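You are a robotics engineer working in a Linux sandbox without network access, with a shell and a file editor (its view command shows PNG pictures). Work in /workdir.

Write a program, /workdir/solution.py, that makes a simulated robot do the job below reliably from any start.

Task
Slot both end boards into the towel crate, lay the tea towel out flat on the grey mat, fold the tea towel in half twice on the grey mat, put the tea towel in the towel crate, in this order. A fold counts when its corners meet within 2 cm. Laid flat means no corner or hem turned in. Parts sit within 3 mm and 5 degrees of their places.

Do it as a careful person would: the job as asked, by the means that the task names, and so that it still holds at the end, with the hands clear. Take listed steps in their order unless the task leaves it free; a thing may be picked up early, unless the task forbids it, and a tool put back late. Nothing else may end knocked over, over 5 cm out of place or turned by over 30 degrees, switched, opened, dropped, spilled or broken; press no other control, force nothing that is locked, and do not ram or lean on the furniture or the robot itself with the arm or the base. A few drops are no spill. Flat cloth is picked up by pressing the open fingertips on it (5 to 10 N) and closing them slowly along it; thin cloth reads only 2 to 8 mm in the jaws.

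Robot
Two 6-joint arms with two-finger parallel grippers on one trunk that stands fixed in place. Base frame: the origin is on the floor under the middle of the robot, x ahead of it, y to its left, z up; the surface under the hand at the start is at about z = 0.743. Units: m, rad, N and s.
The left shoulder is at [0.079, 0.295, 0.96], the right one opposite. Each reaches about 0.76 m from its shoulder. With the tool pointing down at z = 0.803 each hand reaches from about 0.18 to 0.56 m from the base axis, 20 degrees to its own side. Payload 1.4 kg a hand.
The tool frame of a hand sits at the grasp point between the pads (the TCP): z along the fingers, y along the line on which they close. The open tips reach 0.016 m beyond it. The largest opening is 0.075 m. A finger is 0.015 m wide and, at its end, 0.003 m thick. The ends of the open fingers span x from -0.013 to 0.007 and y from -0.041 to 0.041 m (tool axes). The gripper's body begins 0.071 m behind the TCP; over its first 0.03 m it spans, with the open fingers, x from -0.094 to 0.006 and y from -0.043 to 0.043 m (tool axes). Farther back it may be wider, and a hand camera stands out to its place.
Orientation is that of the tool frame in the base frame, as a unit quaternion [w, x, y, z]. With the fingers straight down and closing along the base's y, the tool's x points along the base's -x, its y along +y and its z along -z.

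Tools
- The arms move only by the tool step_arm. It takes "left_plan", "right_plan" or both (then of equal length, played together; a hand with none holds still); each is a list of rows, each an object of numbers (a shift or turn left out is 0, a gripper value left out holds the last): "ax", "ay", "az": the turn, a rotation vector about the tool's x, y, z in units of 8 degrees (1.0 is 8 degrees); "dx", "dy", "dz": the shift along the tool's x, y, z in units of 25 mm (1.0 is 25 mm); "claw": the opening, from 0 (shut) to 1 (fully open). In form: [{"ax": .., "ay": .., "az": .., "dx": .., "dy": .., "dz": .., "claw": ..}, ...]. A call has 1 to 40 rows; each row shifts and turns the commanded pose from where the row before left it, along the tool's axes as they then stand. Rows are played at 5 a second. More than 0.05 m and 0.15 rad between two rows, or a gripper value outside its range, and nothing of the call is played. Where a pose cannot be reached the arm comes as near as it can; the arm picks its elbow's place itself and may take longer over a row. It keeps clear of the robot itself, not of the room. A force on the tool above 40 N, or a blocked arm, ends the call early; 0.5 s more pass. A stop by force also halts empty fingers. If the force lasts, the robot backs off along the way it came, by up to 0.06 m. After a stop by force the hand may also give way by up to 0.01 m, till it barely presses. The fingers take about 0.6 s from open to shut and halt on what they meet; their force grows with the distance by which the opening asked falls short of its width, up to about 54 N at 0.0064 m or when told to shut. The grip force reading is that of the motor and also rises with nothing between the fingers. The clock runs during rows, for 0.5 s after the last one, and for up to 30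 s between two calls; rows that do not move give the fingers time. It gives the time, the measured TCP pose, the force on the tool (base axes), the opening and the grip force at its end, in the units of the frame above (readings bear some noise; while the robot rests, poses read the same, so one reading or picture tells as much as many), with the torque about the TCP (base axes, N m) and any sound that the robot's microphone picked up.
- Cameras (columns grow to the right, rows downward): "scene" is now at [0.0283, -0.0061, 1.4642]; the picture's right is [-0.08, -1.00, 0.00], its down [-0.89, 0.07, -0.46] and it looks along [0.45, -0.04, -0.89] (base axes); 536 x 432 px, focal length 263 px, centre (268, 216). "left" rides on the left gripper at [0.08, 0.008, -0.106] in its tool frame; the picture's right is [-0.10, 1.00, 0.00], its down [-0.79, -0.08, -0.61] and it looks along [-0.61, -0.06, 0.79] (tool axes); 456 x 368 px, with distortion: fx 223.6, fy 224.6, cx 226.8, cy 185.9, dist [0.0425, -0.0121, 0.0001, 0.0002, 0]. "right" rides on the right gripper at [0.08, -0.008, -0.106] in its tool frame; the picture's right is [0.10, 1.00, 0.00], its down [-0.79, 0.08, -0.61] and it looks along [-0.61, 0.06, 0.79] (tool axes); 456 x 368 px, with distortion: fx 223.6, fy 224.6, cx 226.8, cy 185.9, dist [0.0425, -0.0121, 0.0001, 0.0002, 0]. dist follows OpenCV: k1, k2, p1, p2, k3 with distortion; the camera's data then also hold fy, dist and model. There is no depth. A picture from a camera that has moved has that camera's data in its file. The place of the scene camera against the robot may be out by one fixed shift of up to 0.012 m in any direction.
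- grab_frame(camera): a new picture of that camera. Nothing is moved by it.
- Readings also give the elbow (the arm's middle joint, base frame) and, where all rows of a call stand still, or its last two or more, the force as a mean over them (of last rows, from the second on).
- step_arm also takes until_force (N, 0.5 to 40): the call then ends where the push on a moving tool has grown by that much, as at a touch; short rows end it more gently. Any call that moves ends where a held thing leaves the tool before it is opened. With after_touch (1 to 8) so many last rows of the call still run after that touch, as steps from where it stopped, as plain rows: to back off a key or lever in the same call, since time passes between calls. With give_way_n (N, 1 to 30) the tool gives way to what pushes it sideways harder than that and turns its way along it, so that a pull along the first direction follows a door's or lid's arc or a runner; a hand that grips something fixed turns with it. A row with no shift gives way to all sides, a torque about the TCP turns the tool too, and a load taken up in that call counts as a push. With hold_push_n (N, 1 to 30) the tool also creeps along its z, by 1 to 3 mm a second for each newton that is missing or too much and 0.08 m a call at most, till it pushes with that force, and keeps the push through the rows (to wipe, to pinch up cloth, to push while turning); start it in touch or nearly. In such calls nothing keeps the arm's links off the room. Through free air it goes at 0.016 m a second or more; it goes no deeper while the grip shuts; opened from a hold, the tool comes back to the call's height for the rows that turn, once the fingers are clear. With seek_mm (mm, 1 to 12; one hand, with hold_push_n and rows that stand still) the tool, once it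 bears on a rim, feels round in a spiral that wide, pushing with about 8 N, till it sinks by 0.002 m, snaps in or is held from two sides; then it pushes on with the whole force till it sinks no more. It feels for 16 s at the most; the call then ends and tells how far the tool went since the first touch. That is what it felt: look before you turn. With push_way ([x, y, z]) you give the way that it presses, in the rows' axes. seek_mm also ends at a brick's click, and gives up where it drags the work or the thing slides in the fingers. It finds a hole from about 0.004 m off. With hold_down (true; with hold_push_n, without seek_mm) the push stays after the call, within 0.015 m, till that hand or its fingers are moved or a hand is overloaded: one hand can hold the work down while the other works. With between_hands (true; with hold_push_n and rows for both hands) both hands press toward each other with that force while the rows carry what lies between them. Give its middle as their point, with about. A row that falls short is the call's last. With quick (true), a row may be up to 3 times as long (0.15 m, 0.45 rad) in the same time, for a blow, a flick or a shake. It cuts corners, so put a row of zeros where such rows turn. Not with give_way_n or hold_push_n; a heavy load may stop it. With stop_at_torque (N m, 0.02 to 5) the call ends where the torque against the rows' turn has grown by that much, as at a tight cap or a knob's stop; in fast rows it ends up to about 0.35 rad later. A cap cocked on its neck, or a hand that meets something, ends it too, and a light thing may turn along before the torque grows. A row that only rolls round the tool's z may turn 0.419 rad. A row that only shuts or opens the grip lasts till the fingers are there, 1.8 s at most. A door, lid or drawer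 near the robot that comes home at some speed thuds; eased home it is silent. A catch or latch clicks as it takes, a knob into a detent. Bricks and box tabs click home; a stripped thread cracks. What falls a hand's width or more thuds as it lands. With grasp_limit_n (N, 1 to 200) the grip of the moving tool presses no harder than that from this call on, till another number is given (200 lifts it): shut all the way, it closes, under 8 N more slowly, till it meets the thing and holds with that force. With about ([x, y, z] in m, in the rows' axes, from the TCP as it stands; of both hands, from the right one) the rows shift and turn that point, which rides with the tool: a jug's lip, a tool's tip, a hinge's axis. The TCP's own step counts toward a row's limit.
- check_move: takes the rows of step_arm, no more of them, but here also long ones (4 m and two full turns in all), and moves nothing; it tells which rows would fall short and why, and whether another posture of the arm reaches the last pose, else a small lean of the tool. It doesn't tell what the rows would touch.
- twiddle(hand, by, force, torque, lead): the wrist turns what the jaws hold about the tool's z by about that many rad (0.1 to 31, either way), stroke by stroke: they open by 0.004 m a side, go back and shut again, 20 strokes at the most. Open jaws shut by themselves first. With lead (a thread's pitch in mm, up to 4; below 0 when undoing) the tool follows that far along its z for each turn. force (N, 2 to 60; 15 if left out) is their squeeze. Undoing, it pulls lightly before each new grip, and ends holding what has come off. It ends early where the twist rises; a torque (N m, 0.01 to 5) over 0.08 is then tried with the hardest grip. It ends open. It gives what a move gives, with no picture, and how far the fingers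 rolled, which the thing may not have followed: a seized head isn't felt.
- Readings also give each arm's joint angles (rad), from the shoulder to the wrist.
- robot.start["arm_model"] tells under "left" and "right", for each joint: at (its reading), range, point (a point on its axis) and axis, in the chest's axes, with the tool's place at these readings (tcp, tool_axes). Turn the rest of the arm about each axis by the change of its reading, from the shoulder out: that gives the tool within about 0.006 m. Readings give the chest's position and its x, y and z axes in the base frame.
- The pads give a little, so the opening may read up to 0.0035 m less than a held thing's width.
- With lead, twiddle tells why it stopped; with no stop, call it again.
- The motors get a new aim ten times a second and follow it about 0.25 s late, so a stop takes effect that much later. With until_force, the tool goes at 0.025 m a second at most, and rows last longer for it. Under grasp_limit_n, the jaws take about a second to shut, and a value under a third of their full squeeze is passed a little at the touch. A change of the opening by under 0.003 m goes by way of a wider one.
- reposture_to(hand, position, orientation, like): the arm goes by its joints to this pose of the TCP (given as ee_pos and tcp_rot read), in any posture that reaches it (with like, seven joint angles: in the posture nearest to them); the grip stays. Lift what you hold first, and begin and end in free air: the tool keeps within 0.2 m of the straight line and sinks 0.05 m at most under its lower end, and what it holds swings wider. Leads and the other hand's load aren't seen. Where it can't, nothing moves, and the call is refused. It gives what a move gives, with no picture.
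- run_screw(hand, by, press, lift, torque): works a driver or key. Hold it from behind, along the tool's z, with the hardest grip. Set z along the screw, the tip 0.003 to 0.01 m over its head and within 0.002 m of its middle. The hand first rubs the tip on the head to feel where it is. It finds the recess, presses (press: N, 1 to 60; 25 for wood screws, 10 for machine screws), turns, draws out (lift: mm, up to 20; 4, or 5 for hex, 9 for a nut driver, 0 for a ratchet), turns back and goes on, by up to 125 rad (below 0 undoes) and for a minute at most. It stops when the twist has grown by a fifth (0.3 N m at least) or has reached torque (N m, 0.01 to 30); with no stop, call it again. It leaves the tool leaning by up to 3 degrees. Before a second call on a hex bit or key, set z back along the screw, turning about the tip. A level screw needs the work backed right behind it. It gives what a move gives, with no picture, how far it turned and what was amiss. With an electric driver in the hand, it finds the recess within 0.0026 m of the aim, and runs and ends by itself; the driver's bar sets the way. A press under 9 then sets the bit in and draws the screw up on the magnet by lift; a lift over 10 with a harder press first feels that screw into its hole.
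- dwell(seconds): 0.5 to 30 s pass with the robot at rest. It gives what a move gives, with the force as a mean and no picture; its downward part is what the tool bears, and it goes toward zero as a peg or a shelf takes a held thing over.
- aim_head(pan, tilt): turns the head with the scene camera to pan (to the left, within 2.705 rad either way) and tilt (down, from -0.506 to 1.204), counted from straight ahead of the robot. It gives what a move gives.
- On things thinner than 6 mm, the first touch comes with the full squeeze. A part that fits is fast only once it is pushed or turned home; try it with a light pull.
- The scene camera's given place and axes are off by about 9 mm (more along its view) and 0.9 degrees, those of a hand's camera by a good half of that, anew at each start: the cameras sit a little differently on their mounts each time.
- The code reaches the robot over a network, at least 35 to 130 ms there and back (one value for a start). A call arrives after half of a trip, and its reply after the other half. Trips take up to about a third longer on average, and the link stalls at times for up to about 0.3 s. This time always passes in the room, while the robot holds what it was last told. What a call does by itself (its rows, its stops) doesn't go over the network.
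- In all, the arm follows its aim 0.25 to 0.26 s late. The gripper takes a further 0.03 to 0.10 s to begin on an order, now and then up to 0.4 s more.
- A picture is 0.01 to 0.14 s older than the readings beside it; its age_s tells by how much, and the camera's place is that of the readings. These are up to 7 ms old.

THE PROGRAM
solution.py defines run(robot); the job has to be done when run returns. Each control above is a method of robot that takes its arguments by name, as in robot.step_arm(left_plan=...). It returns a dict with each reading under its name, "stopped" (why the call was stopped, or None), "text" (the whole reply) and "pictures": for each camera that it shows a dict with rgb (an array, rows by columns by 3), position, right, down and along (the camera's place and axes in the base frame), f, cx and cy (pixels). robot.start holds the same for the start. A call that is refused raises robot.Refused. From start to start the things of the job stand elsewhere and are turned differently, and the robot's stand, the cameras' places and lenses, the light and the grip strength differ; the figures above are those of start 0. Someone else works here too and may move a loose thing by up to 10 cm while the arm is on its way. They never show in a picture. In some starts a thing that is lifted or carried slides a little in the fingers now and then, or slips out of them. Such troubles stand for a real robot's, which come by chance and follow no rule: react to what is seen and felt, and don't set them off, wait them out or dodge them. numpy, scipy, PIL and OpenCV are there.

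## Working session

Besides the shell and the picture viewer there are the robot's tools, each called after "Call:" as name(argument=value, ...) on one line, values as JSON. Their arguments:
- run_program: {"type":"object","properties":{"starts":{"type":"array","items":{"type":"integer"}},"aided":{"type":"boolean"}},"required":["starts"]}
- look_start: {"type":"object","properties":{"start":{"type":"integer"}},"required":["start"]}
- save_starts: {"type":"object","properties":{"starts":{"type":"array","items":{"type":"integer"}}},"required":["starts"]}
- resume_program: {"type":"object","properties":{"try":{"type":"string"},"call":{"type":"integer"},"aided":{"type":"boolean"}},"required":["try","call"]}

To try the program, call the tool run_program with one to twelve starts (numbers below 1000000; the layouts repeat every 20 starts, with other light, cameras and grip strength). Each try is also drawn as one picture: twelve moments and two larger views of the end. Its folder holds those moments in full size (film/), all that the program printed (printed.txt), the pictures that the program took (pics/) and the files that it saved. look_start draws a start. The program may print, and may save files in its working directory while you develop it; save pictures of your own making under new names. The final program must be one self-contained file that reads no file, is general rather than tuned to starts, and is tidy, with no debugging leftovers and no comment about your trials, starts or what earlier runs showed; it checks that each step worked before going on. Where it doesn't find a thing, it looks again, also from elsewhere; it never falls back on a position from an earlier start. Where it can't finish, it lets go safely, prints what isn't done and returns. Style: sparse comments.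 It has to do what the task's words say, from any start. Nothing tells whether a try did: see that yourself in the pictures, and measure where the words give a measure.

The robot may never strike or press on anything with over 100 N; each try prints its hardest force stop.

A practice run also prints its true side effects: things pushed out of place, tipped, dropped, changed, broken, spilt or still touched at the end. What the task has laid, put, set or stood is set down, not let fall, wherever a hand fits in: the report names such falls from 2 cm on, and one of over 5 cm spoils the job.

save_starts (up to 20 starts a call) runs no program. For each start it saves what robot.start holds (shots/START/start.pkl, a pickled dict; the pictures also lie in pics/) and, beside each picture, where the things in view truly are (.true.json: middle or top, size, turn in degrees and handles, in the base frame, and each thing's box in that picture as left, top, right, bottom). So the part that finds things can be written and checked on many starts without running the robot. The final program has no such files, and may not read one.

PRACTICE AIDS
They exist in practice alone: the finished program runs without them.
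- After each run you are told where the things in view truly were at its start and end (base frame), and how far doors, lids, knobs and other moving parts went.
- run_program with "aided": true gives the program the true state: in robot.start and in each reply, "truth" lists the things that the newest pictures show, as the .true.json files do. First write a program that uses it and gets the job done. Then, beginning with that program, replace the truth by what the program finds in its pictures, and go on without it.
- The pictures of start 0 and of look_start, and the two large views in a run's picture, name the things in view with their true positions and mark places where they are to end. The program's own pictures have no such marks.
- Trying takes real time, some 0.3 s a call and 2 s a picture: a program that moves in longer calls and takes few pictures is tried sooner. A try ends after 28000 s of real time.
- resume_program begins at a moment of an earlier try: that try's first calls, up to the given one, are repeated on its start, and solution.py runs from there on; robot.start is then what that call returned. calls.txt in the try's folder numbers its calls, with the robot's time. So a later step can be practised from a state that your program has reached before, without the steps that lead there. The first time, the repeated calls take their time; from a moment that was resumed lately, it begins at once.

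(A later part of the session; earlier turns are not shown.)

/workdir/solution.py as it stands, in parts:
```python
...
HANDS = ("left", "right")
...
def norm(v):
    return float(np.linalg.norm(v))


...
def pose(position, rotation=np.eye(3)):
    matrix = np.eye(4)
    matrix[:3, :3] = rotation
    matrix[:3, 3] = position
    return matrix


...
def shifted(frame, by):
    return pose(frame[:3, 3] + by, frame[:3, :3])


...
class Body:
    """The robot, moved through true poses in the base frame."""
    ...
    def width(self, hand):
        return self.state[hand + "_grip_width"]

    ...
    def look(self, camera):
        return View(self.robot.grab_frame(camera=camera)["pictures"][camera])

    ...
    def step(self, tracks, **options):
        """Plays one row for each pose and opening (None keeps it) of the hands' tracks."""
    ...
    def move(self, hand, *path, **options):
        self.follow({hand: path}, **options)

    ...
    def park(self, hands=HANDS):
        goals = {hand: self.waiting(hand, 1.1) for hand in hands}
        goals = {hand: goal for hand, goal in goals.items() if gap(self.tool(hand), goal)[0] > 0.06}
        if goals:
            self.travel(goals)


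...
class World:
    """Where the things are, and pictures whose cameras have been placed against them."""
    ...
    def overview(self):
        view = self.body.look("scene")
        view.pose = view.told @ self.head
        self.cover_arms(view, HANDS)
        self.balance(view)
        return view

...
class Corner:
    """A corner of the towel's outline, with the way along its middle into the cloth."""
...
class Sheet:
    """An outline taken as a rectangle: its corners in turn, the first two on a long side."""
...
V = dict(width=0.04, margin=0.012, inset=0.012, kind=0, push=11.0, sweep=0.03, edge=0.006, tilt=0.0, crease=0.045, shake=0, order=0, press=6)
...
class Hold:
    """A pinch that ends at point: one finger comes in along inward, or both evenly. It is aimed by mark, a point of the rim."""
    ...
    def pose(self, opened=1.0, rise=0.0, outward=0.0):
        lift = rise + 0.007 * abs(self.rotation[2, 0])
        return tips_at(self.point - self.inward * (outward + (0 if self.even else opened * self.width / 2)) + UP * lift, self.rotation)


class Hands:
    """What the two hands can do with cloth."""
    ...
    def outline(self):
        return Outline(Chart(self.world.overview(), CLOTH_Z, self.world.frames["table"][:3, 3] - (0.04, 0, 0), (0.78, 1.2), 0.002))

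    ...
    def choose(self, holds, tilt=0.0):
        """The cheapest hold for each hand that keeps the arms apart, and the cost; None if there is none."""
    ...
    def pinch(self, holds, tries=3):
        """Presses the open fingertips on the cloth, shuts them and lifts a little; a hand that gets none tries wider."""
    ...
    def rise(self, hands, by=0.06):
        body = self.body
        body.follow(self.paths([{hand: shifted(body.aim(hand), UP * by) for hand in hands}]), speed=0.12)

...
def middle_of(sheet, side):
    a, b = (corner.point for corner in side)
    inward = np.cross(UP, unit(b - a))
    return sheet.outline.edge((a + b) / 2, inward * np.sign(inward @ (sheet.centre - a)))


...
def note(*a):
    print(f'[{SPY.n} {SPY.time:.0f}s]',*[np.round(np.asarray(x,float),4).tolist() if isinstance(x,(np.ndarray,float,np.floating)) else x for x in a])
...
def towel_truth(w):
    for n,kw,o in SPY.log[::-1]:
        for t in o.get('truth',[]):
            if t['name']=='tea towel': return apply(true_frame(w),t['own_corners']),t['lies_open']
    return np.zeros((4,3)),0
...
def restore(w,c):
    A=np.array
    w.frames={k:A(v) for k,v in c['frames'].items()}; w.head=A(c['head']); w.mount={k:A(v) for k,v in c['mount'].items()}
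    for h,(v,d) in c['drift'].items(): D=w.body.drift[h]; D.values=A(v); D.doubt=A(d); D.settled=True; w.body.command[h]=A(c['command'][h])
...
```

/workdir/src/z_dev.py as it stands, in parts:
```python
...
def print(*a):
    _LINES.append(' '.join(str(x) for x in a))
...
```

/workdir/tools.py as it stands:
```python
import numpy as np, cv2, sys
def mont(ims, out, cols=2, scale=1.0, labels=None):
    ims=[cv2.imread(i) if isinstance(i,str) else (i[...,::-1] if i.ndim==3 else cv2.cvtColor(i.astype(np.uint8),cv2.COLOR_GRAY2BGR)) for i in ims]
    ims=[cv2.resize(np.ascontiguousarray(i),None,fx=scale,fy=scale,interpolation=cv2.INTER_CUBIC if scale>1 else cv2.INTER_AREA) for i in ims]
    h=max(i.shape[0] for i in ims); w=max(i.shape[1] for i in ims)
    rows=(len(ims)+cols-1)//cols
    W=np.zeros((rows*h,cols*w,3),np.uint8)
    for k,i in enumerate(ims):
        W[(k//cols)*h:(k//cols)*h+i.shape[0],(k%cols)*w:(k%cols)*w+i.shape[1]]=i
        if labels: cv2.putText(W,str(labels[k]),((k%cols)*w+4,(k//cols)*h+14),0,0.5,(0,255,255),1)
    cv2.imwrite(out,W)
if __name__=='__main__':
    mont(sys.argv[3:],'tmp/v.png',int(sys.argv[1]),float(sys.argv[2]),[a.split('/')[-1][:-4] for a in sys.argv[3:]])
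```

```bash
cd /workdir && cat src/e_boards.py src/z_dev.py; cat tmp/x5.py; cat tmp/x7.py; cat mkall
```

```text
# ---------------------------------------------------------------- the end boards

ON_ITS_FACE = turn((np.pi / 2, 0, 0))
HALF_TURN = pose((0, 0, 0), turn(np.pi * UP))
LEAD = BOARD / 2 * (1, 0, -1)
TRAIL = BOARD / 2 * (-1, 0, -1)
SEAT = CRATE[2] - PLANK


def whiteness(rgb):
    return np.maximum(rgb[..., 0] - 2.0 * np.ptp(rgb, axis=-1), 0)


def bright_bars(chart, allowed, width, count):
    """The middles and headings of the clearest white bars of a board's length and that width."""
    side = int(norm(chart.seen.shape))
    white = np.float32(np.minimum(whiteness(chart.rgb), 190) * chart.seen)
    long, wide = int(BOARD[0] / chart.step), int(width / chart.step)
    best, headings = np.zeros(white.shape, np.float32), np.zeros(white.shape)
    for degrees in np.arange(0, 180, 1.5 if wide < 10 else 5):
        warp = cv2.getRotationMatrix2D(np.float32(white.shape[::-1]) / 2, float(degrees), 1)
        warp[:, 2] += (side - np.array(white.shape[::-1])) / 2
        lines = cv2.blur(cv2.warpAffine(white, warp, (side, side)), (long, 1))
        beside = (np.roll(lines, wide // 2 + 3, 0) + np.roll(lines, -(wide // 2 + 3), 0)) / 2
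        score = cv2.erode(lines, np.ones(((wide - 2) * 3 // 4 | 1, 1))) - 0.8 * beside
        score = cv2.warpAffine(score, warp, white.shape[::-1], flags=cv2.WARP_INVERSE_MAP | cv2.INTER_LINEAR) * allowed
        headings[score > best] = np.radians(90 - degrees)
        best = np.maximum(best, score)
    for _ in range(count):
        cell = np.unravel_index(best.argmax(), best.shape)
        if best[cell] < 35:
            return
        middle, way = chart.points[cell], level(headings[cell])
        yield middle, headings[cell]
        offsets = chart.points - middle
        best[(np.abs(offsets @ way) < BOARD[0]) & (np.abs(offsets @ np.cross(UP, way)) < 0.012 + width)] = 0


def upright(frame):
    return abs(frame[2, 2]) > 0.9


def edge_grip(along, lean):
    """A hand on a board's top edge, in the board's frame; its camera is over the leading end."""
    return pose((along, 0, BOARD[2] / 2 - 0.009), downward(np.pi, lean, 0.0))


SLOTTING_GRIP = edge_grip(0.04, np.radians(28))
CARRYING_GRIPS = [edge_grip(along, lean) for along in (0.03, 0.0, -0.03) for lean in (0.15, 0.0, -0.2, 0.35, -0.4)]
FACE_GRIP = pose((-0.045, TIP - BOARD[1] / 2 - 0.002, 0), ON_ITS_FACE.T @ downward(np.pi))


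def in_slot(offsets, depths, roll):
    """A board in a slot's frame; offsets: along, and across at either end; depths: of its two lower corners."""
    along, lead, trail = offsets
    rotation = turn(UP * (lead - trail) / BOARD[0]) @ turn((0, (depths[0] - depths[1]) / BOARD[0], 0)) @ turn((roll, 0, 0))
    return pose((LEAD[0] + along, lead, -depths[0]) - rotation @ LEAD, rotation)


class Joiner:
    """Brings the boards from their rest by way of the mat into the slots of the crate."""

    STANDING = np.array([0.012, 0.008, 0.0002, 0.01, 0.001, 0.04])
    LYING = np.array([0.012, 0.006, 0.012, 0.08, 0.05, 0.05])
    IN_HAND = np.array([0.006, 0.001, 0.0002, 0.003, 0.003, 0.01])
    ROLL = 0.25

    def __init__(self, world):
        self.world, self.body = world, world.body
        self.part = self.hand = self.grip = self.offsets = None

    def likeness(self, view, fit, part):
        """How well a fitted board matches the picture, by its edges and by its colour."""
        frame = fit.frames[part]
        heights = np.full(5, 0.5) if self.world.within("crate", frame[:3, 3], CRATE[:2] / 2) and upright(frame) else np.linspace(-0.1, 0.42, 5)
        spots = np.array(list(itertools.product(np.linspace(-0.46, 0.46, 16), (0,), heights))) * BOARD
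        pixels = view.project(apply(frame, spots))
        rgb = sample(view.smooth, pixels)[sample(view.hidden, pixels, cv2.BORDER_CONSTANT, 1) == 0]
        pale = (np.ptp(rgb, axis=1) < 0.22 * rgb.max(1)) & (rgb.min(1) > 95) & (rgb[:, 0] < 1.12 * rgb[:, 1])
        return fit.share(part) * (pale.sum() / max(len(pale), 20)) ** 2

    def find(self):
        """Looks over the table; returns the boards that show."""
        world = self.world
        self.body.park()
        view = world.overview()
        for part in BOARDS:
            world.frames.pop(part, None)
        world.find_crate(view)
        guesses = [shifted(slot, UP * (BOARD[2] / 2 - SEAT)) for slot in self.slots()]
        for rotation, height, width in ((np.eye(3), BOARD[2], BOARD[1]), (ON_ITS_FACE, BOARD[1], BOARD[2])):
            chart = Chart(view, MAT_Z + height, world.frames["table"][:3, 3], TABLE[::-1], 0.002)
            allowed = world.within("table", view.on_level(chart.pixels, TABLE_Z), TABLE / 2 - 0.025)
            for middle, angle in bright_bars(chart, allowed, width, 5):
                if world.within("crate", middle, CRATE[:2] / 2):
                    middle = view.on_level(view.project(middle), TABLE_Z + PLANK + height)
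                guesses.append(pose(middle - UP * height / 2, turn(angle * UP) @ rotation))
        found = []
        for part in BOARDS:
            fits = []
            for guess in guesses:
                world.frames[part] = guess
                fit = world.refine(view, {part: self.STANDING if upright(guess) else self.LYING}, (3, 2, 1.5))
                if all(norm(apply(inverse(world.frames[other]), fit.frames[part][:3, 3]) / (5, 1, 2)) > 0.03 for other in found):
                    fits.append((self.likeness(view, fit, part), fit.frames[part]))
            note('  fits', [(round(float(a), 2), mm(f[:3, 3])) for a, f in fits if a > .15])
            likeness, world.frames[part] = max(fits, key=lambda option: option[0], default=(0, None))
            if likeness < 0.3:
                del world.frames[part]
                break
            found.append(part)
        return found

    def slots(self):
        """The frames of both slots at the crate's rim, the farther first, with y pointing out of the crate."""
        slots = [self.world.frames["crate"] @ pose((side * SLOT_X, 0, CRATE[2]), turn(-side * np.pi / 2 * UP)) for side in (-1, 1)]
        return sorted(slots, key=lambda slot: -slot[0, 3])

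    def seated(self, part, slot, within=0.008):
        ends = apply(inverse(slot) @ self.world.frames[part], [(side * BOARD[0] / 2, 0, 0) for side in (-1, 1)])
        return upright(self.world.frames[part]) and np.abs(np.abs(ends) - (BOARD[0] / 2, 0, SEAT - BOARD[2] / 2)).max() < within

    def sight(self, hand, loose, reaches):
        """Refits loose parts in a hand's camera, and sets them where they lie as seen from that hand."""
        world = self.world
        view = world.peek(hand)
        fit = world.refine(view, loose, reaches)
        note('  sight', {part: (fit.count(part), round(float(fit.share(part)), 2)) for part in loose}, truth_of('end board'), truth_of('towel crate')[:1])
        for part in loose:
            if fit.count(part) < 15 or fit.share(part) < 0.25:
                raise Failed(f"the {part} is not where it was expected")
        back = self.body.tool(hand) @ world.mount[hand] @ inverse(view.pose)
        world.frames.update({part: back @ fit.frames[part] for part in loose})

    def grip_for(self, hand, place, grips):
        """The roomiest of these grips on a board at that place, whichever way round the board is taken."""
        body, options = self.body, []
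        for flip, spin, grip in itertools.product((0, np.pi), (np.eye(4), HALF_TURN), grips):
            frame = place @ pose((0, 0, 0), turn((flip, 0, 0))) @ spin
            tools = [shifted(frame @ grip, UP * rise) for rise in (0, 0.06)]
            if tools[0][2, 2] < -0.5:
                room = min(min(body.room(hand, tool) - 0.03, 10 * body.off_trunk(hand, tool, 0.016), 0.1) for tool in tools)
                options.append((room * (2 + SIDE[hand] * frame[1, 0]), frame, grip))
        room, frame, grip = max(options, key=lambda option: option[0], default=(-1, None, None))
        return (frame, grip) if room > 0 else None

    def take(self, hand, part, frame, grip):
        self.world.frames[part] = frame
        self.body.travel({hand: shifted(frame @ grip, UP * 0.06)}, width=0.05)
        self.sight(hand, {part: self.STANDING if upright(frame) else self.LYING}, (16, 8, 4, 2))
        self.clasp(hand, part, grip, UP, 0.03 if upright(frame) else OPENING)

    def clasp(self, hand, part, grip, back, width):
        body, frame = self.body, self.world.frames[part]
        goal = shifted(frame @ grip, -body.astray(hand))
        width += np.clip(2 * body.off_trunk(hand, goal, width) - 0.004, -0.015, 0)
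        body.jaws({hand: width})
        body.move(hand, shifted(goal, back * 0.035), speed=0.05)
        body.move(hand, goal, speed=0.05)
        body.step({hand: [(goal, share * width) for share in (0.75, 0.5, 0.3, 0, 0)]})
        note('took', hand, body.width(hand), mm((body.tool(hand) - frame @ grip)[:3, 3]))
        if body.width(hand) < 0.003:
            raise Failed(f"the {hand} hand has missed the {part}")
        self.part, self.hand = part, hand
        self.grip = shifted(grip, ((inverse(frame) @ body.tool(hand)) - grip)[:3, 3] * (1 - np.abs(grip[:3, 1])))

    def held(self):
        if self.body.width(self.hand) < 0.003:
            raise Failed(f"the {self.part} has slipped out of the hand")
        self.world.frames[self.part] = self.body.tool(self.hand) @ inverse(self.grip)
        return self.world.frames[self.part]

    def bring(self, *frames, speed=0.15):
        foot = apply(inverse(self.grip), (LEAD + TRAIL) / 2)
        self.body.move(self.hand, *(self.body.in_reach(self.hand, frame @ self.grip, foot) for frame in frames), speed=speed)
        return self.held()

    def carry(self, goal):
        arm = self.body.arms[self.hand]
        start, end = (pose(at(frame[:3, 3], max(frame[2, 3], 0.862)), frame[:3, :3]) for frame in (self.held(), goal))
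        self.bring(start, speed=0.08)
        between = [arm.forward(joints) @ inverse(self.grip) for joints in np.linspace(arm.joints(start @ self.grip), arm.joints(end @ self.grip), 7)]
        return self.bring(*(pose(at(frame[:3, 3], end[2, 3]), frame[:3, :3]) for frame in between[1:-1]), end, goal)

    def release(self, hand, back=UP):
        body = self.body
        here = body.tool(hand)
        body.step({hand: [(here, None)] + [(here, body.width(hand) + more) for more in (0, 0.0025, 0.0055, 0.0055, 0.013, 0.023)]})
        if hand == self.hand:
            self.hand = None
        body.move(hand, body.in_reach(hand, shifted(here, back * 0.05)), speed=0.08)

    def hand_over(self):
        """Tilts a board that is held across its face, so that the other hand can take it by its edge."""
        giver, taker = self.hand, OTHER[self.hand]
        offered = pose((0.42, 0.0, 0.88), downward(0.0, np.pi / 4, -SIDE[giver] * np.pi / 2))
        frame, grip = self.grip_for(taker, self.carry(offered @ inverse(self.grip)), [edge_grip(0.04, 0.0)]) or (None, None)
        if frame is None:
            raise Failed(f"the {self.part} cannot be handed over")
        self.world.frames[self.part] = frame
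        self.body.travel({taker: shifted(frame @ grip, 0.08 * frame[:3, 2])})
        self.clasp(taker, self.part, grip, frame[:3, 2], 0.04)
        self.release(giver, -offered[:3, 2])
        self.body.park([giver])

    def spot(self):
        """Where a board on the mat is within reach of either hand."""
        return pose(at(self.world.frames["mat"][:3, 3] + (-0.08, 0.08, 0), MAT_Z + BOARD[2] / 2), turn(2.2 * UP))

    def set_down(self):
        body, hand = self.body, self.hand
        lying = pose((0, 0, (BOARD[1] - BOARD[2]) / 2), ON_ITS_FACE) if body.width(hand) > 0.03 else np.eye(4)
        goal = max((self.spot() @ spin @ lying for spin in (np.eye(4), HALF_TURN)), key=lambda frame: body.room(hand, frame @ self.grip))
        self.carry(shifted(goal, UP * 0.015))
        self.bring(shifted(goal, -UP * body.sink(hand, 2)), speed=0.03)
        note('stood', mm((self.held() - goal)[:3, 3]), body.force(hand), truth_of('end board'))
        self.release(hand)

    def ease(self, slot, wanted, depths, roll, steps=1, until=None):
        """Presses the board toward these depths and works it sideways to the wanted offsets, or till a corner has dropped in."""
        for _ in range(steps):
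            ends = apply(inverse(slot) @ self.held(), [LEAD, TRAIL])
            error = np.nan_to_num(np.array(wanted, float) / 1000 - (ends[0, 0] - LEAD[0], *ends[:, 1]))
            if steps > 1 and (np.abs(error).max() < 0.0008 or until is not None and ends[until, 2] < -0.0065):
                break
            self.offsets += error.clip(-0.0025, 0.0025) if steps > 1 else error
            self.bring(slot @ in_slot(self.offsets, np.array(depths) / 1000, roll), speed=0.03)
        ends = apply(inverse(slot) @ self.held(), [LEAD, TRAIL])
        note('  ease', wanted, depths, _, mm(self.offsets), mm([ends[0, 0] - LEAD[0], *ends[:, 1]]), mm(-ends[:, 2]), [t for t in truth_of('end board') if norm(np.array(t[0]) / 1000 - slot[:3, 3]) < .1], truth_of('towel crate')[:1])
        return ends

    def feel_in(self, slot, sweep):
        """Leans the board onto one lower edge and wipes first its leading corner, then the trailing one, into the slots."""
        self.ease(slot, (-3.5, sweep + 1, sweep + 3), (-14, -38), self.ROLL)
        self.ease(slot, (-3.5, sweep + 1, sweep + 3), (-7, -35), self.ROLL)
        self.ease(slot, (-3.5, sweep + 1, sweep + 3), (17, -13), self.ROLL)
        self.ease(slot, (-3.5, -sweep, sweep + 3), (17, -13), self.ROLL, 6, until=0)
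        self.ease(slot, (sweep, None, sweep + 3), (17, -13), self.ROLL, 4)
        self.ease(slot, (None, None, None), (17, 17), self.ROLL)
        self.ease(slot, (None, None, -sweep), (17, 17), self.ROLL, 8, until=1)
        self.offsets[0] -= 0.003
        if self.ease(slot, (None, 0, 0), (30, 30), 0.0)[:, 2].max() > -0.012:
            return False
        home = 1000 * (SEAT + self.body.sink(self.hand, 10))
        self.offsets /= 2
        ends = self.ease(slot, (None, None, None), (home, home), 0.0)
        return ends[:, 2].max() < 0.01 - SEAT and np.abs(ends[:, 1]).max() < 0.009

    def insert(self, number):
        body, hand = self.body, self.hand
        hover = in_slot((0, -0.022, -0.022), (-0.02, -0.02), self.ROLL)
        self.carry(self.slots()[number] @ hover)
        for sweep in (1.5, 2.5, 4):
            self.held()
            self.sight(hand, {self.part: self.IN_HAND, "crate": 0.008 * World.SLIDING}, (12, 6, 3, 2))
            self.grip = inverse(self.world.frames[self.part]) @ body.tool(hand)
            note('  grip', mm(10 * (self.grip - SLOTTING_GRIP)[:3, 3]), np.degrees(turn_vector(self.grip[:3, :3] @ SLOTTING_GRIP[:3, :3].T)), mm(body.astray(hand)))
            slot = self.slots()[number]
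            ends = apply(inverse(slot) @ body.aim(hand) @ inverse(self.grip), [LEAD, TRAIL])
            self.offsets = np.array([ends[0, 0] - LEAD[0], *ends[:, 1]])
            if self.feel_in(slot, sweep):
                return self.release(hand)
            self.bring(slot @ in_slot(self.offsets, (-0.015, -0.015), 0), slot @ hover, speed=0.05)
        raise Failed(f"the {self.part} does not find its slots")

    def advance(self):
        """Does the next thing that is due; True once both boards sit in the crate."""
        parts, slots = self.find(), self.slots()
        free = [number for number, slot in enumerate(slots) if not any(self.seated(part, slot) for part in parts)]
        loose = [part for part in parts if not any(self.seated(part, slot) for slot in slots)]
        note('boards', [mm(self.world.frames[part][:3, 3]) for part in parts], free, truth_of('end board'))
        if not free:
            return True
        if not loose:
            raise Failed("no loose board is to be seen")
        part = min(loose, key=lambda part: self.world.frames[part][1, 3] - self.world.frames[part][0, 3])
        place = self.world.frames[part]
        hold = self.grip_for("right", place, [SLOTTING_GRIP])
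        if hold:
            self.take("right", part, *hold)
            self.insert(free[0])
            return False
        for hand in HANDS:
            grips = [grip for grip in CARRYING_GRIPS if self.grip_for(hand, self.spot(), [grip])]
            hold = self.grip_for(hand, place, grips if upright(place) else [FACE_GRIP])
            if hold:
                self.take(hand, part, *hold)
                if not upright(place):
                    self.hand_over()
                self.set_down()
                return False
        raise Failed(f"the {part} is out of reach")

    def put_down(self):
        if self.hand and self.body.width(self.hand) > 0.003:
            self.body.park([OTHER[self.hand]])
            self.set_down()
        self.hand = None

import pickle as _pickle, time as _time, traceback as _tb
class _Spy:
    def __init__(s, robot):
        s.r=robot; s.start=robot.start; s.Refused=robot.Refused; s.log=[('start',{},robot.start)]; s.n=0; s.time=0; s.truth=robot.start.get('truth')
        if 'arm_model' not in s.start: s.start['arm_model']=_ARM_MODEL
    def __getattr__(s, name):
        def call(**kw):
            out=getattr(s.r,name)(**kw); s.n+=1
            s.log.append((name,kw,{k:v for k,v in out.items() if k!='text' or out['stopped'] or 'sound' in out['text'] or len(kw)>2}))
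            s.time=out.get('time',s.time)
            if 'truth' in out: s.truth=out['truth']
            return out
        return call
_run=run
import builtins as _bi
_LINES=[]
def print(*a):
    _LINES.append(' '.join(str(x) for x in a))
def note(*a):
    print(f'[{SPY.n} {SPY.time:.0f}s]',*[np.round(np.asarray(x,float),4).tolist() if isinstance(x,(np.ndarray,float,np.floating)) else x for x in a])
def run(robot):
    global SPY
    SPY=_Spy(robot); t=_time.time(); c=_time.process_time()
    try: _run(SPY)
    except Exception: print('CRASH',_tb.format_exc()[-600:])
    _pickle.dump(SPY.log,open('log.pkl','wb'))
    _pickle.dump(_CAL,open('cals.pkl','wb'))
    open('out.txt','w').write('\n'.join(_LINES)+'\n')
    for l in _LINES:
        if l.startswith(('CRASH','Not done','Done','!')): _bi.print(l)
    _bi.print('wall',round(_time.time()-t),'cpu',round(_time.process_time()-c))
def mm(a): return np.int32(np.round(np.array(a)*1000)).tolist()
def true_frame(w):
    m=w.frames['mat']; h=heading(m[:3,0]); return m@pose([0,0,0],turn(UP*(wrap(h,np.pi/2)-h)))@pose([-.445,.07,-.74])
def towel_truth(w):
    for n,kw,o in SPY.log[::-1]:
        for t in o.get('truth',[]):
            if t['name']=='tea towel': return apply(true_frame(w),t['own_corners']),t['lies_open']
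    return np.zeros((4,3)),0
def seed(): return int(abs(SPY.start['pictures']['scene']['rgb'].astype(int).sum()))
_CAL={}
def _keep(name):
    f=getattr(World,name)
    def g(w,*a,**k):
        v=f(w,*a,**k)
        _CAL[SPY.n]=dict(pose=v.pose,frames=dict(w.frames),head=w.head,mount=dict(w.mount),command=dict(w.body.command),drift={h:(d.values,d.doubt) for h,d in w.body.drift.items()})
        return v
    setattr(World,name,g)
_keep('overview'); _keep('peek')
def restore(w,c):
    A=np.array
    w.frames={k:A(v) for k,v in c['frames'].items()}; w.head=A(c['head']); w.mount={k:A(v) for k,v in c['mount'].items()}
    for h,(v,d) in c['drift'].items(): D=w.body.drift[h]; D.values=A(v); D.doubt=A(d); D.settled=True; w.body.command[h]=A(c['command'][h])
def truth_of(name):
    return [(mm(t.get('centre',t.get('top'))),t.get('yaw'),t.get('tilt')) for t in SPY.truth or [] if t['name']==name]
def nearest_corner(w,p):
    d=np.linalg.norm((towel_truth(w)[0]-p)[:,:2],axis=1); return 'c%d:%d'%(d.argmin(),1000*d.min())
def dev_look(w,t,cam='scene'):
    w.overview() if cam=='scene' else w.peek(cam) if cam else None
    c,o=towel_truth(w); note(t,mm(c),o)

def run(robot):
    b=Body(robot); w=World(b); w.survey(); w.calibrate(); J=Joiner(w)
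    rng=np.random.default_rng(seed()); pick=lambda *a:float(rng.choice(a))
    if rng.random()<.3:
        def topple():
            del J.set_down; note('TOPPLE')
            goal=max((J.spot()@s for s in (np.eye(4),HALF_TURN)),key=lambda f:b.room(J.hand,f@J.grip))
            J.carry(shifted(goal,UP*.015)); J.bring(shifted(goal@pose((0,0,0),turn((pick(-.5,.5),0,0))),-UP*.003),speed=.03); b.jaws({J.hand:.07}); J.release(J.hand)
        J.set_down=topple
    for _ in range(10):
        try:
            if J.advance(): print('! BOARDS DONE',round(SPY.time)); break
        except Failed as e:
            note('failed',e)
            try: J.put_down()
            except Failed as e: note('failed again',e); b.jaws({h:.075 for h in HANDS}); J.hand=None
    H=Hands(w); S=Spreader(H); F=Folder(H)
    def both(t): w.peek('left'); dev_look(w,t,'right')
    def sheet(t):
        b.park(); sh=Sheet(H.outline()); dev_look(w,'%s %.2f %s %s'%(t,sh.share,[round(c.quality,1) for c in sh.corners],mm(sh.lengths.T.ravel())),None); return sh
    relays=0; smoothed=False
    while SPY.time<640:
        try:
            sh=sheet('look')
            V.update(width=pick(.032,.042),margin=pick(.008,.014),kind=pick(0,0,1),shake=pick(0,1,2),press=pick(4,8),sweep=pick(0,.03),crease=pick(.04,.06),order=pick(0,1),edge=pick(.006,-.008)); V['tilt']=.08*(V['edge']<0)
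            good=sh.square>.3 and sh.share>.86 or relays>2 and sh.share>.9
            if good and not smoothed: note('VAR press',V['press']); smoothed=True; S.smooth(sh)
            elif good:
                note('VAR',{k:V[k] for k in('order','crease','sweep','edge')}); relays=0; smoothed=False
                if V['order']: F.fold(sh,sh.sides[::2],.45,.014,np.array([-.8,-.65,-.5,.5,.65,.8]))
                else: F.fold(sh,sh.sides[1::2],.3,.014,np.array([-.55,-.65]))
                both('laid'); sh=sheet('FOLD1')
                way,_=F.fold(sh,sh.sides[::2],.3 if V['order'] else .45,.02,np.linspace(-1.4,1.4,9))
                both('laid'); sh=sheet('FOLD2')
                F.stow(sh,max(sh.sides,key=lambda s:(s[0].point+s[1].point)@way)); w.peek('right'); sheet('STOWED')
            elif sh.share>.62:
                note('VAR',{k:V[k] for k in('width','margin','kind','press')}); relays+=1; smoothed=False; S.relay(sh); both('RELAID')
            else: note('VAR shake',V['shake']); S.open_up(sh.outline)
        except Failed as e:
            note('failed',e)
            try: S.put_down()
            except Failed as e: note('failed again',e); b.jaws({h:.05 for h in HANDS})
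    b.park(); w.overview()

def run(robot):
    b=Body(robot); R=np.radians
    C=[(0,'left',0,35,0,-15,(.38,-.06)),(0,'left',0,20,0,0,(.38,-.06)),(-30,'left',-30,35,-30,-25,(.4,-.08)),(-45,'left',-45,30,135,25,(.4,-.08)),(-90,'left',-90,25,90,25,(.38,0)),(-90,'left',-90,10,90,10,(.38,0)),(-90,'left',0,0,0,0,(.38,0))]
    for ang,near,y1,l1,y2,l2,c in C:
        way=level(R(ang)); far=OTHER[near]
        P=lambda s:{near:tips_at(at(c,.83)-way*s/2,downward(R(y1),R(l1))),far:tips_at(at(c,.83)+way*s/2,downward(R(y2),R(l2)))}
        try:
            if ang==0 and l1==35: b.park()
            S=np.arange(.2,.02,-.005)
            b.travel({h:b.in_reach(h,t) for h,t in P(.26).items()},width=.045)
            rows={h:[] for h in HANDS}; last=dict(b.command)
            for s in S:
                for h,t in P(s).items(): rows[h].append(row_between(last[h],t)); last[h]=t
            o=robot.check_move(left_plan=rows['left'],right_plan=rows['right'])
            G=[float(apart(*[b.arms[h].balls(t,.045) for h,t in P(s).items()])) for s in S]
            print('!',ang,y1,l1,y2,l2,'model zero at row',1+int(np.argmax(np.array(G)<0)),o['text'][:420])
        except Failed as e: print('! failed',ang,e)
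#!/bin/bash
cd /workdir; ./mk $(ls src/[e-w]_*.py) "$@"
```

```bash
cd /workdir && ls . runs | head -80; ls runs/018_start1; cat runs/018_start1/printed.txt | head -40; cat lib.py; cat mk; cat py; cat tmp/cl.py
```

```text
.:
build.py
calls.py
cr.py
ed.py
fake.py
lib.py
mk
mkall
pics
py
replay.py
runs
sh.py
shots
solution.py
src
start0
tmp
tools.py
viz.py

runs:
002_start0
003_start0
003_start11
003_start6
004_start0
004_start11
005_start11
005_start4
005_start7
006_start4
007_start0
007_start13
007_start16
007_start19
007_start6
007_start9
008_start0
008_start6
009_start0
009_start13
009_start4
009_start7
010_start13
011_start13
012_start2
013_start0
013_start1
013_start2
013_start3
013_start4
013_start5
013_start6
013_start7
013_start8
013_start9
014_start1
015_start10
015_start11
015_start12
015_start13
015_start14
015_start15
015_start16
015_start18
016_start0
016_start1
016_start11
016_start12
016_start13
016_start16
016_start18
016_start8
017_start0
018_start0
018_start1
018_start11
018_start12
calls.txt
cals.pkl
film
film.png
log.pkl
out.txt
pics
printed.txt
solution.py
! BOARDS DONE 196
wall 1126 cpu 51
import pickle,glob,sys,time,json,cv2
import numpy as np
np.set_printoptions(precision=4,suppress=True,linewidth=170)
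from tools import mont
def load_src(g,*names):
    for n in names: exec(compile(open(n).read(),n,'exec'),g)
def getlog(run): return pickle.load(open(f'/workdir/runs/{run}/log.pkl','rb'))
def pics(L):
    out=[];st=L[0][2]
    for i,(n,kw,o) in enumerate(L):
        if 'left_ee_pos' in o: st=o
        for c,p in (o.get('pictures') or {}).items(): out.append((i,c,p,st))
    return out
#!/bin/bash
cd /workdir; python3 build.py src/a_core.py src/b_motion.py src/c_edges.py src/d_world.py "$@" src/z_dev.py
#!/bin/bash
cd /workdir; rm -f tmp/v.png; PYTHONPATH=$PYTHONPATH:/workdir:/workdir/tmp exec python3 "$@"
import re,sys
for r in sys.argv[1:]:
    out=[];on=False
    for l in open(f'runs/{r}/out.txt'):
        on=on or '] look' in l
        m=re.match(r'\[(\d+) (\d+)s\] (.*)',l)
        if not on or not m: continue
        n,t,s=m.groups()
        if s.startswith(('look','FOLD','STOWED')): out.append('\n  '+n+' '+re.sub(r'\[\[.*\]\] ','',s).replace(', ',',').replace('0.','.'))
        elif s.startswith('pinch'): out.append('+'.join(f"{h[0].upper()}{c}/{float(w)*1000:.0f}" for h,c,w in re.findall(r"'(left|right)': .*?'c(\d:\d+)', ([-\d.e]+)\)",s)))
        elif s.startswith('taut'): out.append('T%.0f'%(100*float(s.split()[-1])))
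        elif s.startswith('VAR'): out.append(re.sub(r"[{}' :]|0\.0|\.0\b",'',s[4:]))
        elif s.startswith('failed'): out.append('!'+n+s[6:60])
        elif s.startswith('relay'): out.append('to' if 'True' in s else 'away')
    print('==',r,' '.join(out))
```

```bash
cd /workdir && python3 -c "
import pickle
L=pickle.load(open('runs/018_start1/log.pkl','rb'))
for i in (257,274,290,300):
    for n,kw,o in L[i::-1]:
        t=[t for t in o.get('truth',[]) if t['name']=='tea towel']
        if t: print(i,t[0]);break
"; sed -n 255,300p runs/018_start1/calls.txt | cut -c1-150; grep -n "FOLD\|pinch\|VAR\|laid" runs/018_start1/out.txt | tail -20 | cut -c1-330
```

```text
257 {'name': 'tea towel', 'centre': [0.42, -0.054, 0.744], 'corners': [[0.314, 0.186, 0.741], [0.23, -0.238, 0.747], [0.531, -0.298, 0.744], [0.617, 0.129, 0.744]], 'top_z': 0.752, 'own_corners': [[0.314, 0.186, 0.741], [0.617, 0.129, 0.744], [0.531, -0.298, 0.744], [0.23, -0.238, 0.747]], 'lies_open': 1.0}
274 {'name': 'tea towel', 'centre': [0.433, -0.017, 0.745], 'corners': [[0.448, 0.17, 0.744], [0.261, 0.067, 0.749], [0.405, -0.204, 0.75], [0.596, -0.111, 0.746]], 'top_z': 0.751, 'own_corners': [[0.451, 0.168, 0.744], [0.596, -0.111, 0.746], [0.596, -0.111, 0.744], [0.448, 0.17, 0.744]], 'lies_open': 0.51}
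290 {'name': 'tea towel', 'centre': [0.412, -0.019, 0.747], 'corners': [[0.357, 0.106, 0.744], [0.289, -0.079, 0.76], [0.449, -0.145, 0.754], [0.532, 0.041, 0.754]], 'top_z': 0.771, 'own_corners': [[0.383, 0.11, 0.744], [0.413, 0.097, 0.745], [0.39, 0.099, 0.744], [0.357, 0.106, 0.744]], 'lies_open': 0.3}
300 {'name': 'tea towel', 'centre': [0.372, -0.464, 0.763], 'corners': [[0.432, -0.375, 0.758], [0.325, -0.378, 0.752], [0.309, -0.563, 0.769], [0.471, -0.524, 0.749]], 'top_z': 0.789, 'own_corners': [[0.408, -0.569, 0.749], [0.463, -0.506, 0.75], [0.471, -0.524, 0.749], [0.442, -0.541, 0.749]], 'lies_open': 0.22}
255 484.5 s step_arm
256 488.9 s step_arm
257 488.9 s grab_frame
258 493.8 s step_arm
259 493.8 s grab_frame
260 494.1 s grab_frame
261 495.5 s step_arm
262 498.5 s step_arm
263 500.2 s step_arm
264 501.8 s step_arm
265 503.6 s step_arm
266 506.8 s step_arm
267 506.8 s grab_frame
268 511.2 s step_arm
269 518.9 s step_arm
270 519.9 s step_arm
271 520.0 s grab_frame
272 520.1 s grab_frame
273 524.8 s step_arm
274 524.8 s grab_frame
275 532.3 s step_arm
276 532.4 s grab_frame
277 532.6 s grab_frame
278 533.9 s step_arm
279 539.3 s step_arm
280 542.3 s step_arm
281 544.8 s step_arm
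282 544.8 s grab_frame
283 548.2 s step_arm
284 551.2 s step_arm
285 552.2 s step_arm
286 552.3 s grab_frame
287 552.5 s grab_frame
288 557.7 s step_arm
289 557.8 s grab_frame
290 562.6 s step_arm
291 562.6 s grab_frame
292 563.9 s step_arm
293 568.4 s step_arm
294 568.5 s grab_frame
295 571.1 s step_arm
296 571.2 s grab_frame
297 576.5 s step_arm
298 578.0 s step_arm
299 578.0 s grab_frame
300 581.1 s step_arm
81:[196 369s] VAR {'width': 0.042, 'margin': 0.014, 'kind': 1.0, 'press': 4.0}
83:[201 378s] pinch {'left': ([423, 112], -68, 0.06, 0.0, 'c0:42', 0.0024), 'right': ([335, -189], 40, 0.042, 0.86, 'c3:45', 0.0021)}
87:[210 397s] VAR {'width': 0.042, 'margin': 0.008, 'kind': 0.0, 'press': 4.0}
89:[215 408s] pinch {'left': ([583, 96], -87, 0.042, 0.35, 'c1:30', 0.002), 'right': ([549, -231], 80, 0.042, 0.94, 'c2:28', 0.0022)}
93:[224 426s] VAR {'width': 0.032, 'margin': 0.008, 'kind': 0.0, 'press': 4.0}
95:[229 437s] pinch {'left': ([603, 103], -102, 0.032, 0.89, 'c1:12', 0.0), 'right': ([528, -247], 71, 0.032, 0.83, 'c2:18', 0.0063)}
96:[234 445s] pinch {'left': ([600, 78], -102, 0.044, 0.89, 'c1:28', 0.0024)}
100:[243 463s] VAR press 8.0
104:[257 489s] VAR {'order': 1.0, 'crease': 0.06, 'sweep': 0.03, 'edge': 0.006}
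106:[264 502s] pinch {'left': ([274, -19], 79, 0.06, 0.0, 'c3:195', 0.0026), 'right': ([561, -70], -84, 0.06, 0.0, 'c1:195', 0.002)}
109:[272 520s] laid [[452, 176, 744], [598, -102, 746], [598, -102, 744], [449, 178, 744]] 0.51
110:[274 525s] FOLD1 0.52 [0.9, 0.9, 0.8, 0.7] [310, 319, 215, 217] [[452, 176, 744], [598, -102, 746], [598, -102, 744], [449, 178, 744]] 0.51
112:[279 539s] pinch {'left': ([512, 29], -45, 0.06, 0.0, 'c1:123', 0.0034), 'right': ([352, -53], 118, 0.06, 0.0, 'c1:251', 0.0027)}
115:[287 552s] laid [[384, 118, 744], [414, 105, 745], [391, 107, 744], [358, 114, 744]] 0.3
116:[289 558s] FOLD2 0.30 [0.0, 0.0, 0.8, 0.7] [194, 211, 170, 187] [[384, 118, 744], [414, 105, 745], [391, 107, 744], [358, 114, 744]] 0.3
117:[293 568s] pinch {'right': ([436, -11], 155, 0.06, 0.0, 'c1:165', 0.0026)}
122:[306 587s] VAR shake 2.0
123:[310 597s] pinch {'right': ([414, -437], -121, 0.06, 0.0, 'c1:120', 0.0062)}
127:[320 622s] VAR shake 1.0
128:[324 633s] pinch {'right': ([321, -291], -31, 0.06, 0.0, 'c1:147', 0.0073)}
```

```bash
cd /workdir && ./py cr.py 3 1 018_start1:274,276,277,282,286,287,289,291,294; cat cr.py | head -20
```

```text
# usage: cr.py cols scale run:i,j,k ...  (cropped montage)
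from lib import *
ims=[];lab=[]
for a in sys.argv[3:]:
    run,I=a.split(':'); D={p[0]:p for p in pics(getlog(run))}
    for i in map(int,I.split(',')):
        im=D[i][2]['rgb']; ims.append(im[30:280,60:400] if D[i][1]!='scene' else im[90:340,100:440]); lab.append(run.split('start')[1]+':'+str(i))
mont(ims,'tmp/v.png',int(sys.argv[1]),float(sys.argv[2]),lab)
```

View /workdir/tmp/v.png

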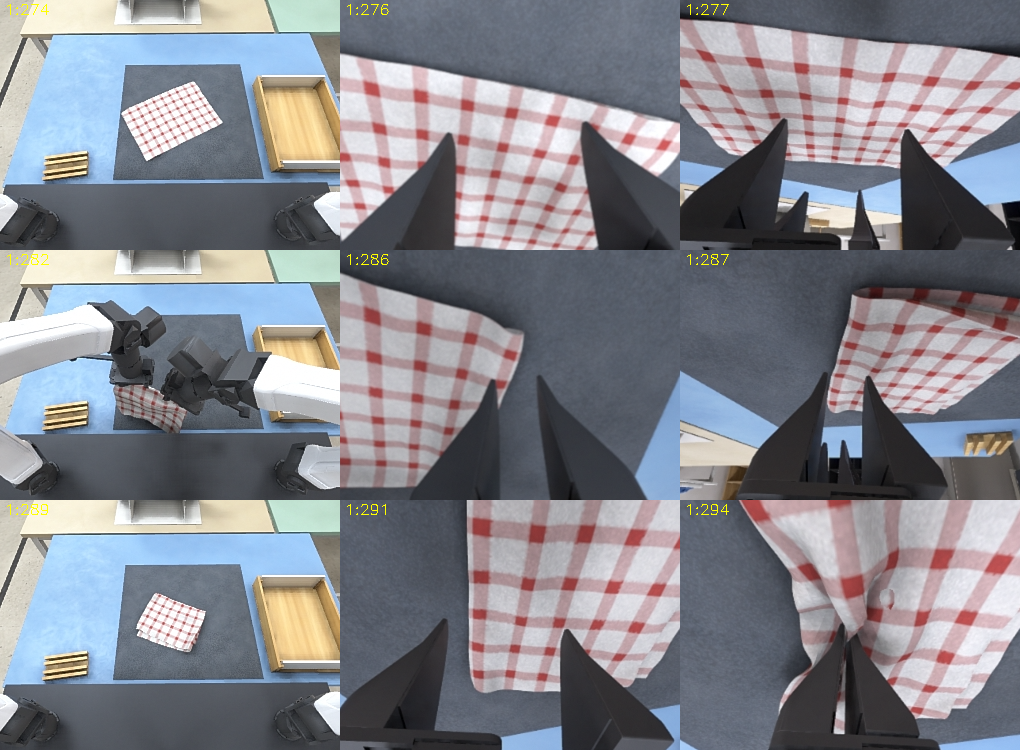

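```bash
cd /workdir && grep -l restore tmp/*.py; cat build.py; grep -n "hanging\|laid\|FOLD\|lay cost" runs/018_start1/out.txt | tail -9 | cut -c1-200; for r in runs/018_*; do grep -A6 "FOLD1" $r/out.txt | grep "FOLD\|pinch\|hanging" | cut -c1-220 | sed "s/^/${r#runs\/018_start} /"; done
```

```text
import sys,pickle
parts=sys.argv[1:]
s=''.join(open(p).read() for p in parts)
if any('z_dev' in p for p in parts):
    s+='\n_ARM_MODEL='+repr(pickle.load(open('shots/0/start.pkl','rb'))['arm_model'])+'\n'
open('solution.py','w').write(s)
compile(s,'solution.py','exec')
108:[267 507s] hanging [[538, 223, 786], [692, -41, 776], [691, -42, 770], [530, 224, 777]] 0.08
109:[272 520s] laid [[452, 176, 744], [598, -102, 746], [598, -102, 744], [449, 178, 744]] 0.51
110:[274 525s] FOLD1 0.52 [0.9, 0.9, 0.8, 0.7] [310, 319, 215, 217] [[452, 176, 744], [598, -102, 746], [598, -102, 744], [449, 178, 744]] 0.51
113:[279 539s] lay cost 0.0794 -20 (-0.03, 0.05, 0)
114:[282 545s] hanging [[263, 158, 773], [303, 134, 790], [294, 138, 775], [253, 147, 749]] 0.11
115:[287 552s] laid [[384, 118, 744], [414, 105, 745], [391, 107, 744], [358, 114, 744]] 0.3
116:[289 558s] FOLD2 0.30 [0.0, 0.0, 0.8, 0.7] [194, 211, 170, 187] [[384, 118, 744], [414, 105, 745], [391, 107, 744], [358, 114, 744]] 0.3
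119:[299 578s] hanging [[548, -537, 813], [485, -512, 749], [493, -515, 749], [509, -524, 777]] 0.1
125:[315 610s] hanging [[729, -353, 982], [748, -294, 1051], [765, -289, 1063], [698, -355, 1008]] 0.09
0 [292 547s] FOLD1 0.51 [0.7, 0.5, 0.4, 0.5] [302, 321, 219, 219] [[453, 153, 746], [587, -133, 744], [593, -120, 746], [441, 155, 746]] 0.49
0 [297 562s] pinch {'left': ([507, 7], -45, 0.06, 0.0, 'c0:110', 0.003), 'right': ([351, -79], 117, 0.06, 0.0, 'c1:243', 0.0082)}
0 [300 567s] hanging [[282, 151, 794], [311, 88, 794], [340, 31, 744], [312, 56, 744]] 0.14
0 [307 581s] FOLD2 0.34 [0.9, 0.0, 0.0, 0.2] [240, 206, 182, 177] [[398, 104, 744], [418, 56, 745], [345, 37, 744], [275, 29, 753]] 0.32
1 [274 525s] FOLD1 0.52 [0.9, 0.9, 0.8, 0.7] [310, 319, 215, 217] [[452, 176, 744], [598, -102, 746], [598, -102, 744], [449, 178, 744]] 0.51
1 [279 539s] pinch {'left': ([512, 29], -45, 0.06, 0.0, 'c1:123', 0.0034), 'right': ([352, -53], 118, 0.06, 0.0, 'c1:251', 0.0027)}
1 [282 545s] hanging [[263, 158, 773], [303, 134, 790], [294, 138, 775], [253, 147, 749]] 0.11
1 [289 558s] FOLD2 0.30 [0.0, 0.0, 0.8, 0.7] [194, 211, 170, 187] [[384, 118, 744], [414, 105, 745], [391, 107, 744], [358, 114, 744]] 0.3
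12 [278 548s] FOLD1 0.56 [0.2, 0.8, 0.8, 0.7] [318, 365, 195, 209] [[603, -173, 747], [485, 104, 757], [435, 143, 744], [604, -119, 756]] 0.53
12 [283 562s] pinch {'left': ([519, -17], -63, 0.04, 0.0, 'c1:76', 0.0021), 'right': ([364, -101], 120, 0.04, 0.0, 'c1:227', 0.0016)}
12 [286 569s] hanging [[329, 108, 764], [303, 121, 824], [260, 66, 744], [367, -23, 755]] 0.17
12 [293 587s] FOLD2 0.33 [0.8, 0.0, 0.4, 0.4] [237, 222, 176, 161] [[401, 95, 747], [456, 74, 759], [286, 31, 760], [378, -22, 744]] 0.31
13 [294 561s] FOLD1 0.51 [0.9, 0.9, 0.4, 0.0] [426, 436, 149, 166] [[599, 76, 756], [597, 40, 771], [373, -311, 744], [386, -302, 749]] 0.51
13 [299 574s] pinch {'left': ([396, -57], 58, 0.06, 0.0, 'c1:222', 0.0022), 'right': ([490, -130], -141, 0.06, 0.0, 'c3:171', 0.002)}
13 [302 580s] hanging [[646, -3, 769], [616, 93, 754], [583, 60, 744], [653, -47, 793]] 0.1
13 [309 594s] FOLD2 0.35 [0.0, 0.0, 0.3, 0.6] [242, 199, 158, 211] [[546, -44, 751], [496, 88, 785], [524, 81, 754], [532, -104, 757]] 0.33
4 [275 529s] FOLD1 0.50 [0.6, 0.3, 0.8, 0.0] [412, 453, 156, 143] [[609, 104, 757], [624, 86, 744], [402, -288, 745], [407, -275, 746]] 0.5
4 [280 551s] pinch {'left': ([417, -35], 59, 0.06, 0.0, 'c0:232', 0.0025), 'right': ([514, -94], -136, 0.06, 0.0, 'c3:184', 0.0042)}
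4 [283 558s] hanging [[249, -58, 784], [230, -93, 787], [204, -119, 779], [204, -118, 804]] 0.08
4 [290 576s] FOLD2 0.28 [0.2, 0.8, 0.6, 0.0] [232, 224, 144, 150] [[336, -64, 744], [342, -97, 745], [332, -135, 744], [353, -133, 746]] 0.26
6 [237 464s] FOLD1 0.52 [0.5, 0.7, 0.8, 0.9] [435, 444, 152, 161] [[608, 76, 748], [604, 73, 746], [367, -293, 747], [374, -292, 747]] 0.51
6 [242 478s] pinch {'left': ([378, -37], 58, 0.04, 0.0, 'c3:251', 0.0015), 'right': ([480, -102], -140, 0.04, 0.0, 'c0:193', 0.002)}
6 [245 484s] hanging [[652, -48, 794], [631, 89, 744], [579, 29, 744], [642, -41, 788]] 0.11
6 [252 498s] FOLD2 0.31 [0.0, 0.0, 0.8, 0.9] [224, 216, 154, 197] [[546, -91, 746], [519, 98, 744], [547, 36, 753], [543, -95, 744]] 0.31
7 [350 683s] FOLD1 0.54 [0.0, 0.7, 0.9, 0.7] [445, 424, 165, 140] [[503, 165, 745], [474, 148, 763], [239, -188, 747], [250, -189, 744]] 0.51
7 [355 701s] pinch {'left': ([360, -4], 53, 0.06, 0.0, 'c1:158', 0.0024), 'right': ([463, -76], -124, 0.06, 0.0, 'c1:210', 0.0027)}
7 [358 708s] hanging [[663, -77, 745], [627, -55, 840], [658, 2, 786], [630, -84, 745]] 0.11
7 [365 723s] FOLD2 0.30 [0.0, 0.1, 0.0, 0.6] [250, 213, 185, 153] [[546, -118, 756], [473, -62, 746], [534, -2, 744], [561, -107, 750]] 0.29
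```

```bash
cd /workdir && cat > mkres <<'EOF'
#!/usr/bin/env python3
# usage: mkres tmp/xN.py run:call ...   (embeds the calibrations of those moments)
import sys,pickle,subprocess,numpy as np
def L(x):
    if isinstance(x,dict): return {k:L(v) for k,v in x.items()}
    if isinstance(x,(tuple,list)): return [L(v) for v in x]
    return x.tolist() if isinstance(x,np.ndarray) else x
out=[]
for a in sys.argv[2:]:
    r,n=a.split(':'); n=int(n); C=pickle.load(open(f'runs/{r}/cals.pkl','rb')); log=pickle.load(open(f'runs/{r}/log.pkl','rb'))
    st=[o for _,_,o in log[:n+1] if 'left_ee_pos' in o][-1]
    out.append((st['time'],L(C[n]),{k:L(v) for k,v in st.items() if k not in('pictures','truth','text','arm_model')}))
open('tmp/_res.py','w').write('\n_RES='+repr(out)+'''
def resumed(robot):
    st=robot.dwell(seconds=.5)
    for k,v in st.items(): robot.start.setdefault(k,v)
    _,c,_=min(_RES,key=lambda r:abs(r[0]-st['time']))
    b=Body(robot); b.state=st; w=World(b); restore(w,c); return b,w
''')
subprocess.run(['./mkall','tmp/_res.py',sys.argv[1]])
EOF
chmod +x mkres
cat > tmp/x8.py <<'EOF'

def run(robot):
    import os
    b,w=resumed(robot); H=Hands(w); rng=np.random.default_rng(list(os.urandom(4))); pick=lambda *a:float(rng.choice(a))
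    sh=Sheet(H.outline()); T=towel_truth(w)[0]
    d=lambda c:np.linalg.norm((T-c.point)[:,:2],axis=1).min()
    sides=sorted(sh.sides,key=lambda s:d(s[0])+d(s[1]))[:3]
    VARS=list(itertools.product((.016,.028),(.012,),(0,.1),(5,12))); rng.shuffle(VARS); VARS=VARS*2
    for k,(a,c) in enumerate(sides):
        n=int(norm(a.point-c.point)/.095)
        for s in (np.arange(n)+.5)/n:
            depth,out,tilt,V['push']=VARS.pop()
            inward=middle_of(sh,(a,c)).inward; mark=Corner(a.point+s*(c.point-a.point),inward,0.)
            try:
                b.park()
                holds,cost=min((H.choose({h:[Hold(mark.point+inward*depth,inward,depth+out,mark)]},tilt) for h in HANDS),key=lambda o:o[1])
                if not holds: continue
                (h,hold),=holds.items()
                try: H.pinch(holds,1)
                except Failed as e: note('failed',e)
                b.move(h,shifted(hold.pose(0,.035),inward*.01),speed=.05); b.look(h); print('!',SPY.n,h,depth,out,tilt,V['push'],b.width(h))
                b.move(h,hold.pose(0,.002),speed=.05); b.step({h:[(hold.pose(q,0.002),q*hold.width) for q in(.3,.6,1,1)]}); H.rise([h])
            except Failed as e: note('failed',e)
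    b.park(); w.overview()
EOF
./mkres tmp/x8.py 018_start1:274 018_start6:237; ls -la solution.py
```

```text
-rw-r--r-- 1 agent agent 159977 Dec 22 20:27 solution.py
```

Call:
resume_program(try="018_start1", call=274, aided=true)

```text
start 1: the program ran to its end; ended at 662 s after 73 calls; force stops 0; side effects: none; picture: runs/019_start1/film.png
truly, at the start (base frame, m): end board middle [0.223, 0.329, 0.778], turned -82.0 degrees; end board middle [0.273, 0.336, 0.778], turned -82.0 degrees; tea towel middle [0.498, 0.309, 0.759], its own corners [[0.451, 0.386, 0.741], [0.403, 0.274, 0.741], [0.595, 0.3, 0.741], [0.554, 0.376, 0.741]], 24% lying open; grey mat top [0.445, -0.07, 0.743], turned -90.0 degrees; towel crate top [0.405, -0.465, 0.748], turned -90.0 degrees; board rest middle [0.248, 0.332, 0.75], turned -82.0 degrees
truly, at the end (base frame, m): end board middle [0.234, -0.469, 0.781], turned 90.0 degrees; end board middle [0.564, -0.473, 0.781], turned -90.0 degrees; tea towel middle [0.455, -0.039, 0.747], its own corners [[0.483, 0.127, 0.744], [0.558, -0.091, 0.773], [0.611, -0.13, 0.744], [0.456, 0.142, 0.744]], 50% lying open; grey mat top [0.445, -0.07, 0.743], turned -90.0 degrees; towel crate top [0.4, -0.47, 0.748], turned -91.0 degrees; board rest middle [0.247, 0.332, 0.75], turned -82.0 degrees; towel crate middle [0.4, -0.47, 0.77], turned -91.0 degrees
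! 8 left 0.016 0.012 0 5 0.0019
! 18 left 0.016 0.012 0.1 12 0.0
! 28 left 0.028 0.012 0 5 0.0018
! 38 left 0.028 0.012 0.1 5 0.0022
! 48 right 0.028 0.012 0 12 0.0018
! 58 right 0.016 0.012 0.1 5 0.002
! 68 right 0.028 0.012 0.1 12 0.0018
wall 255 cpu 4
```

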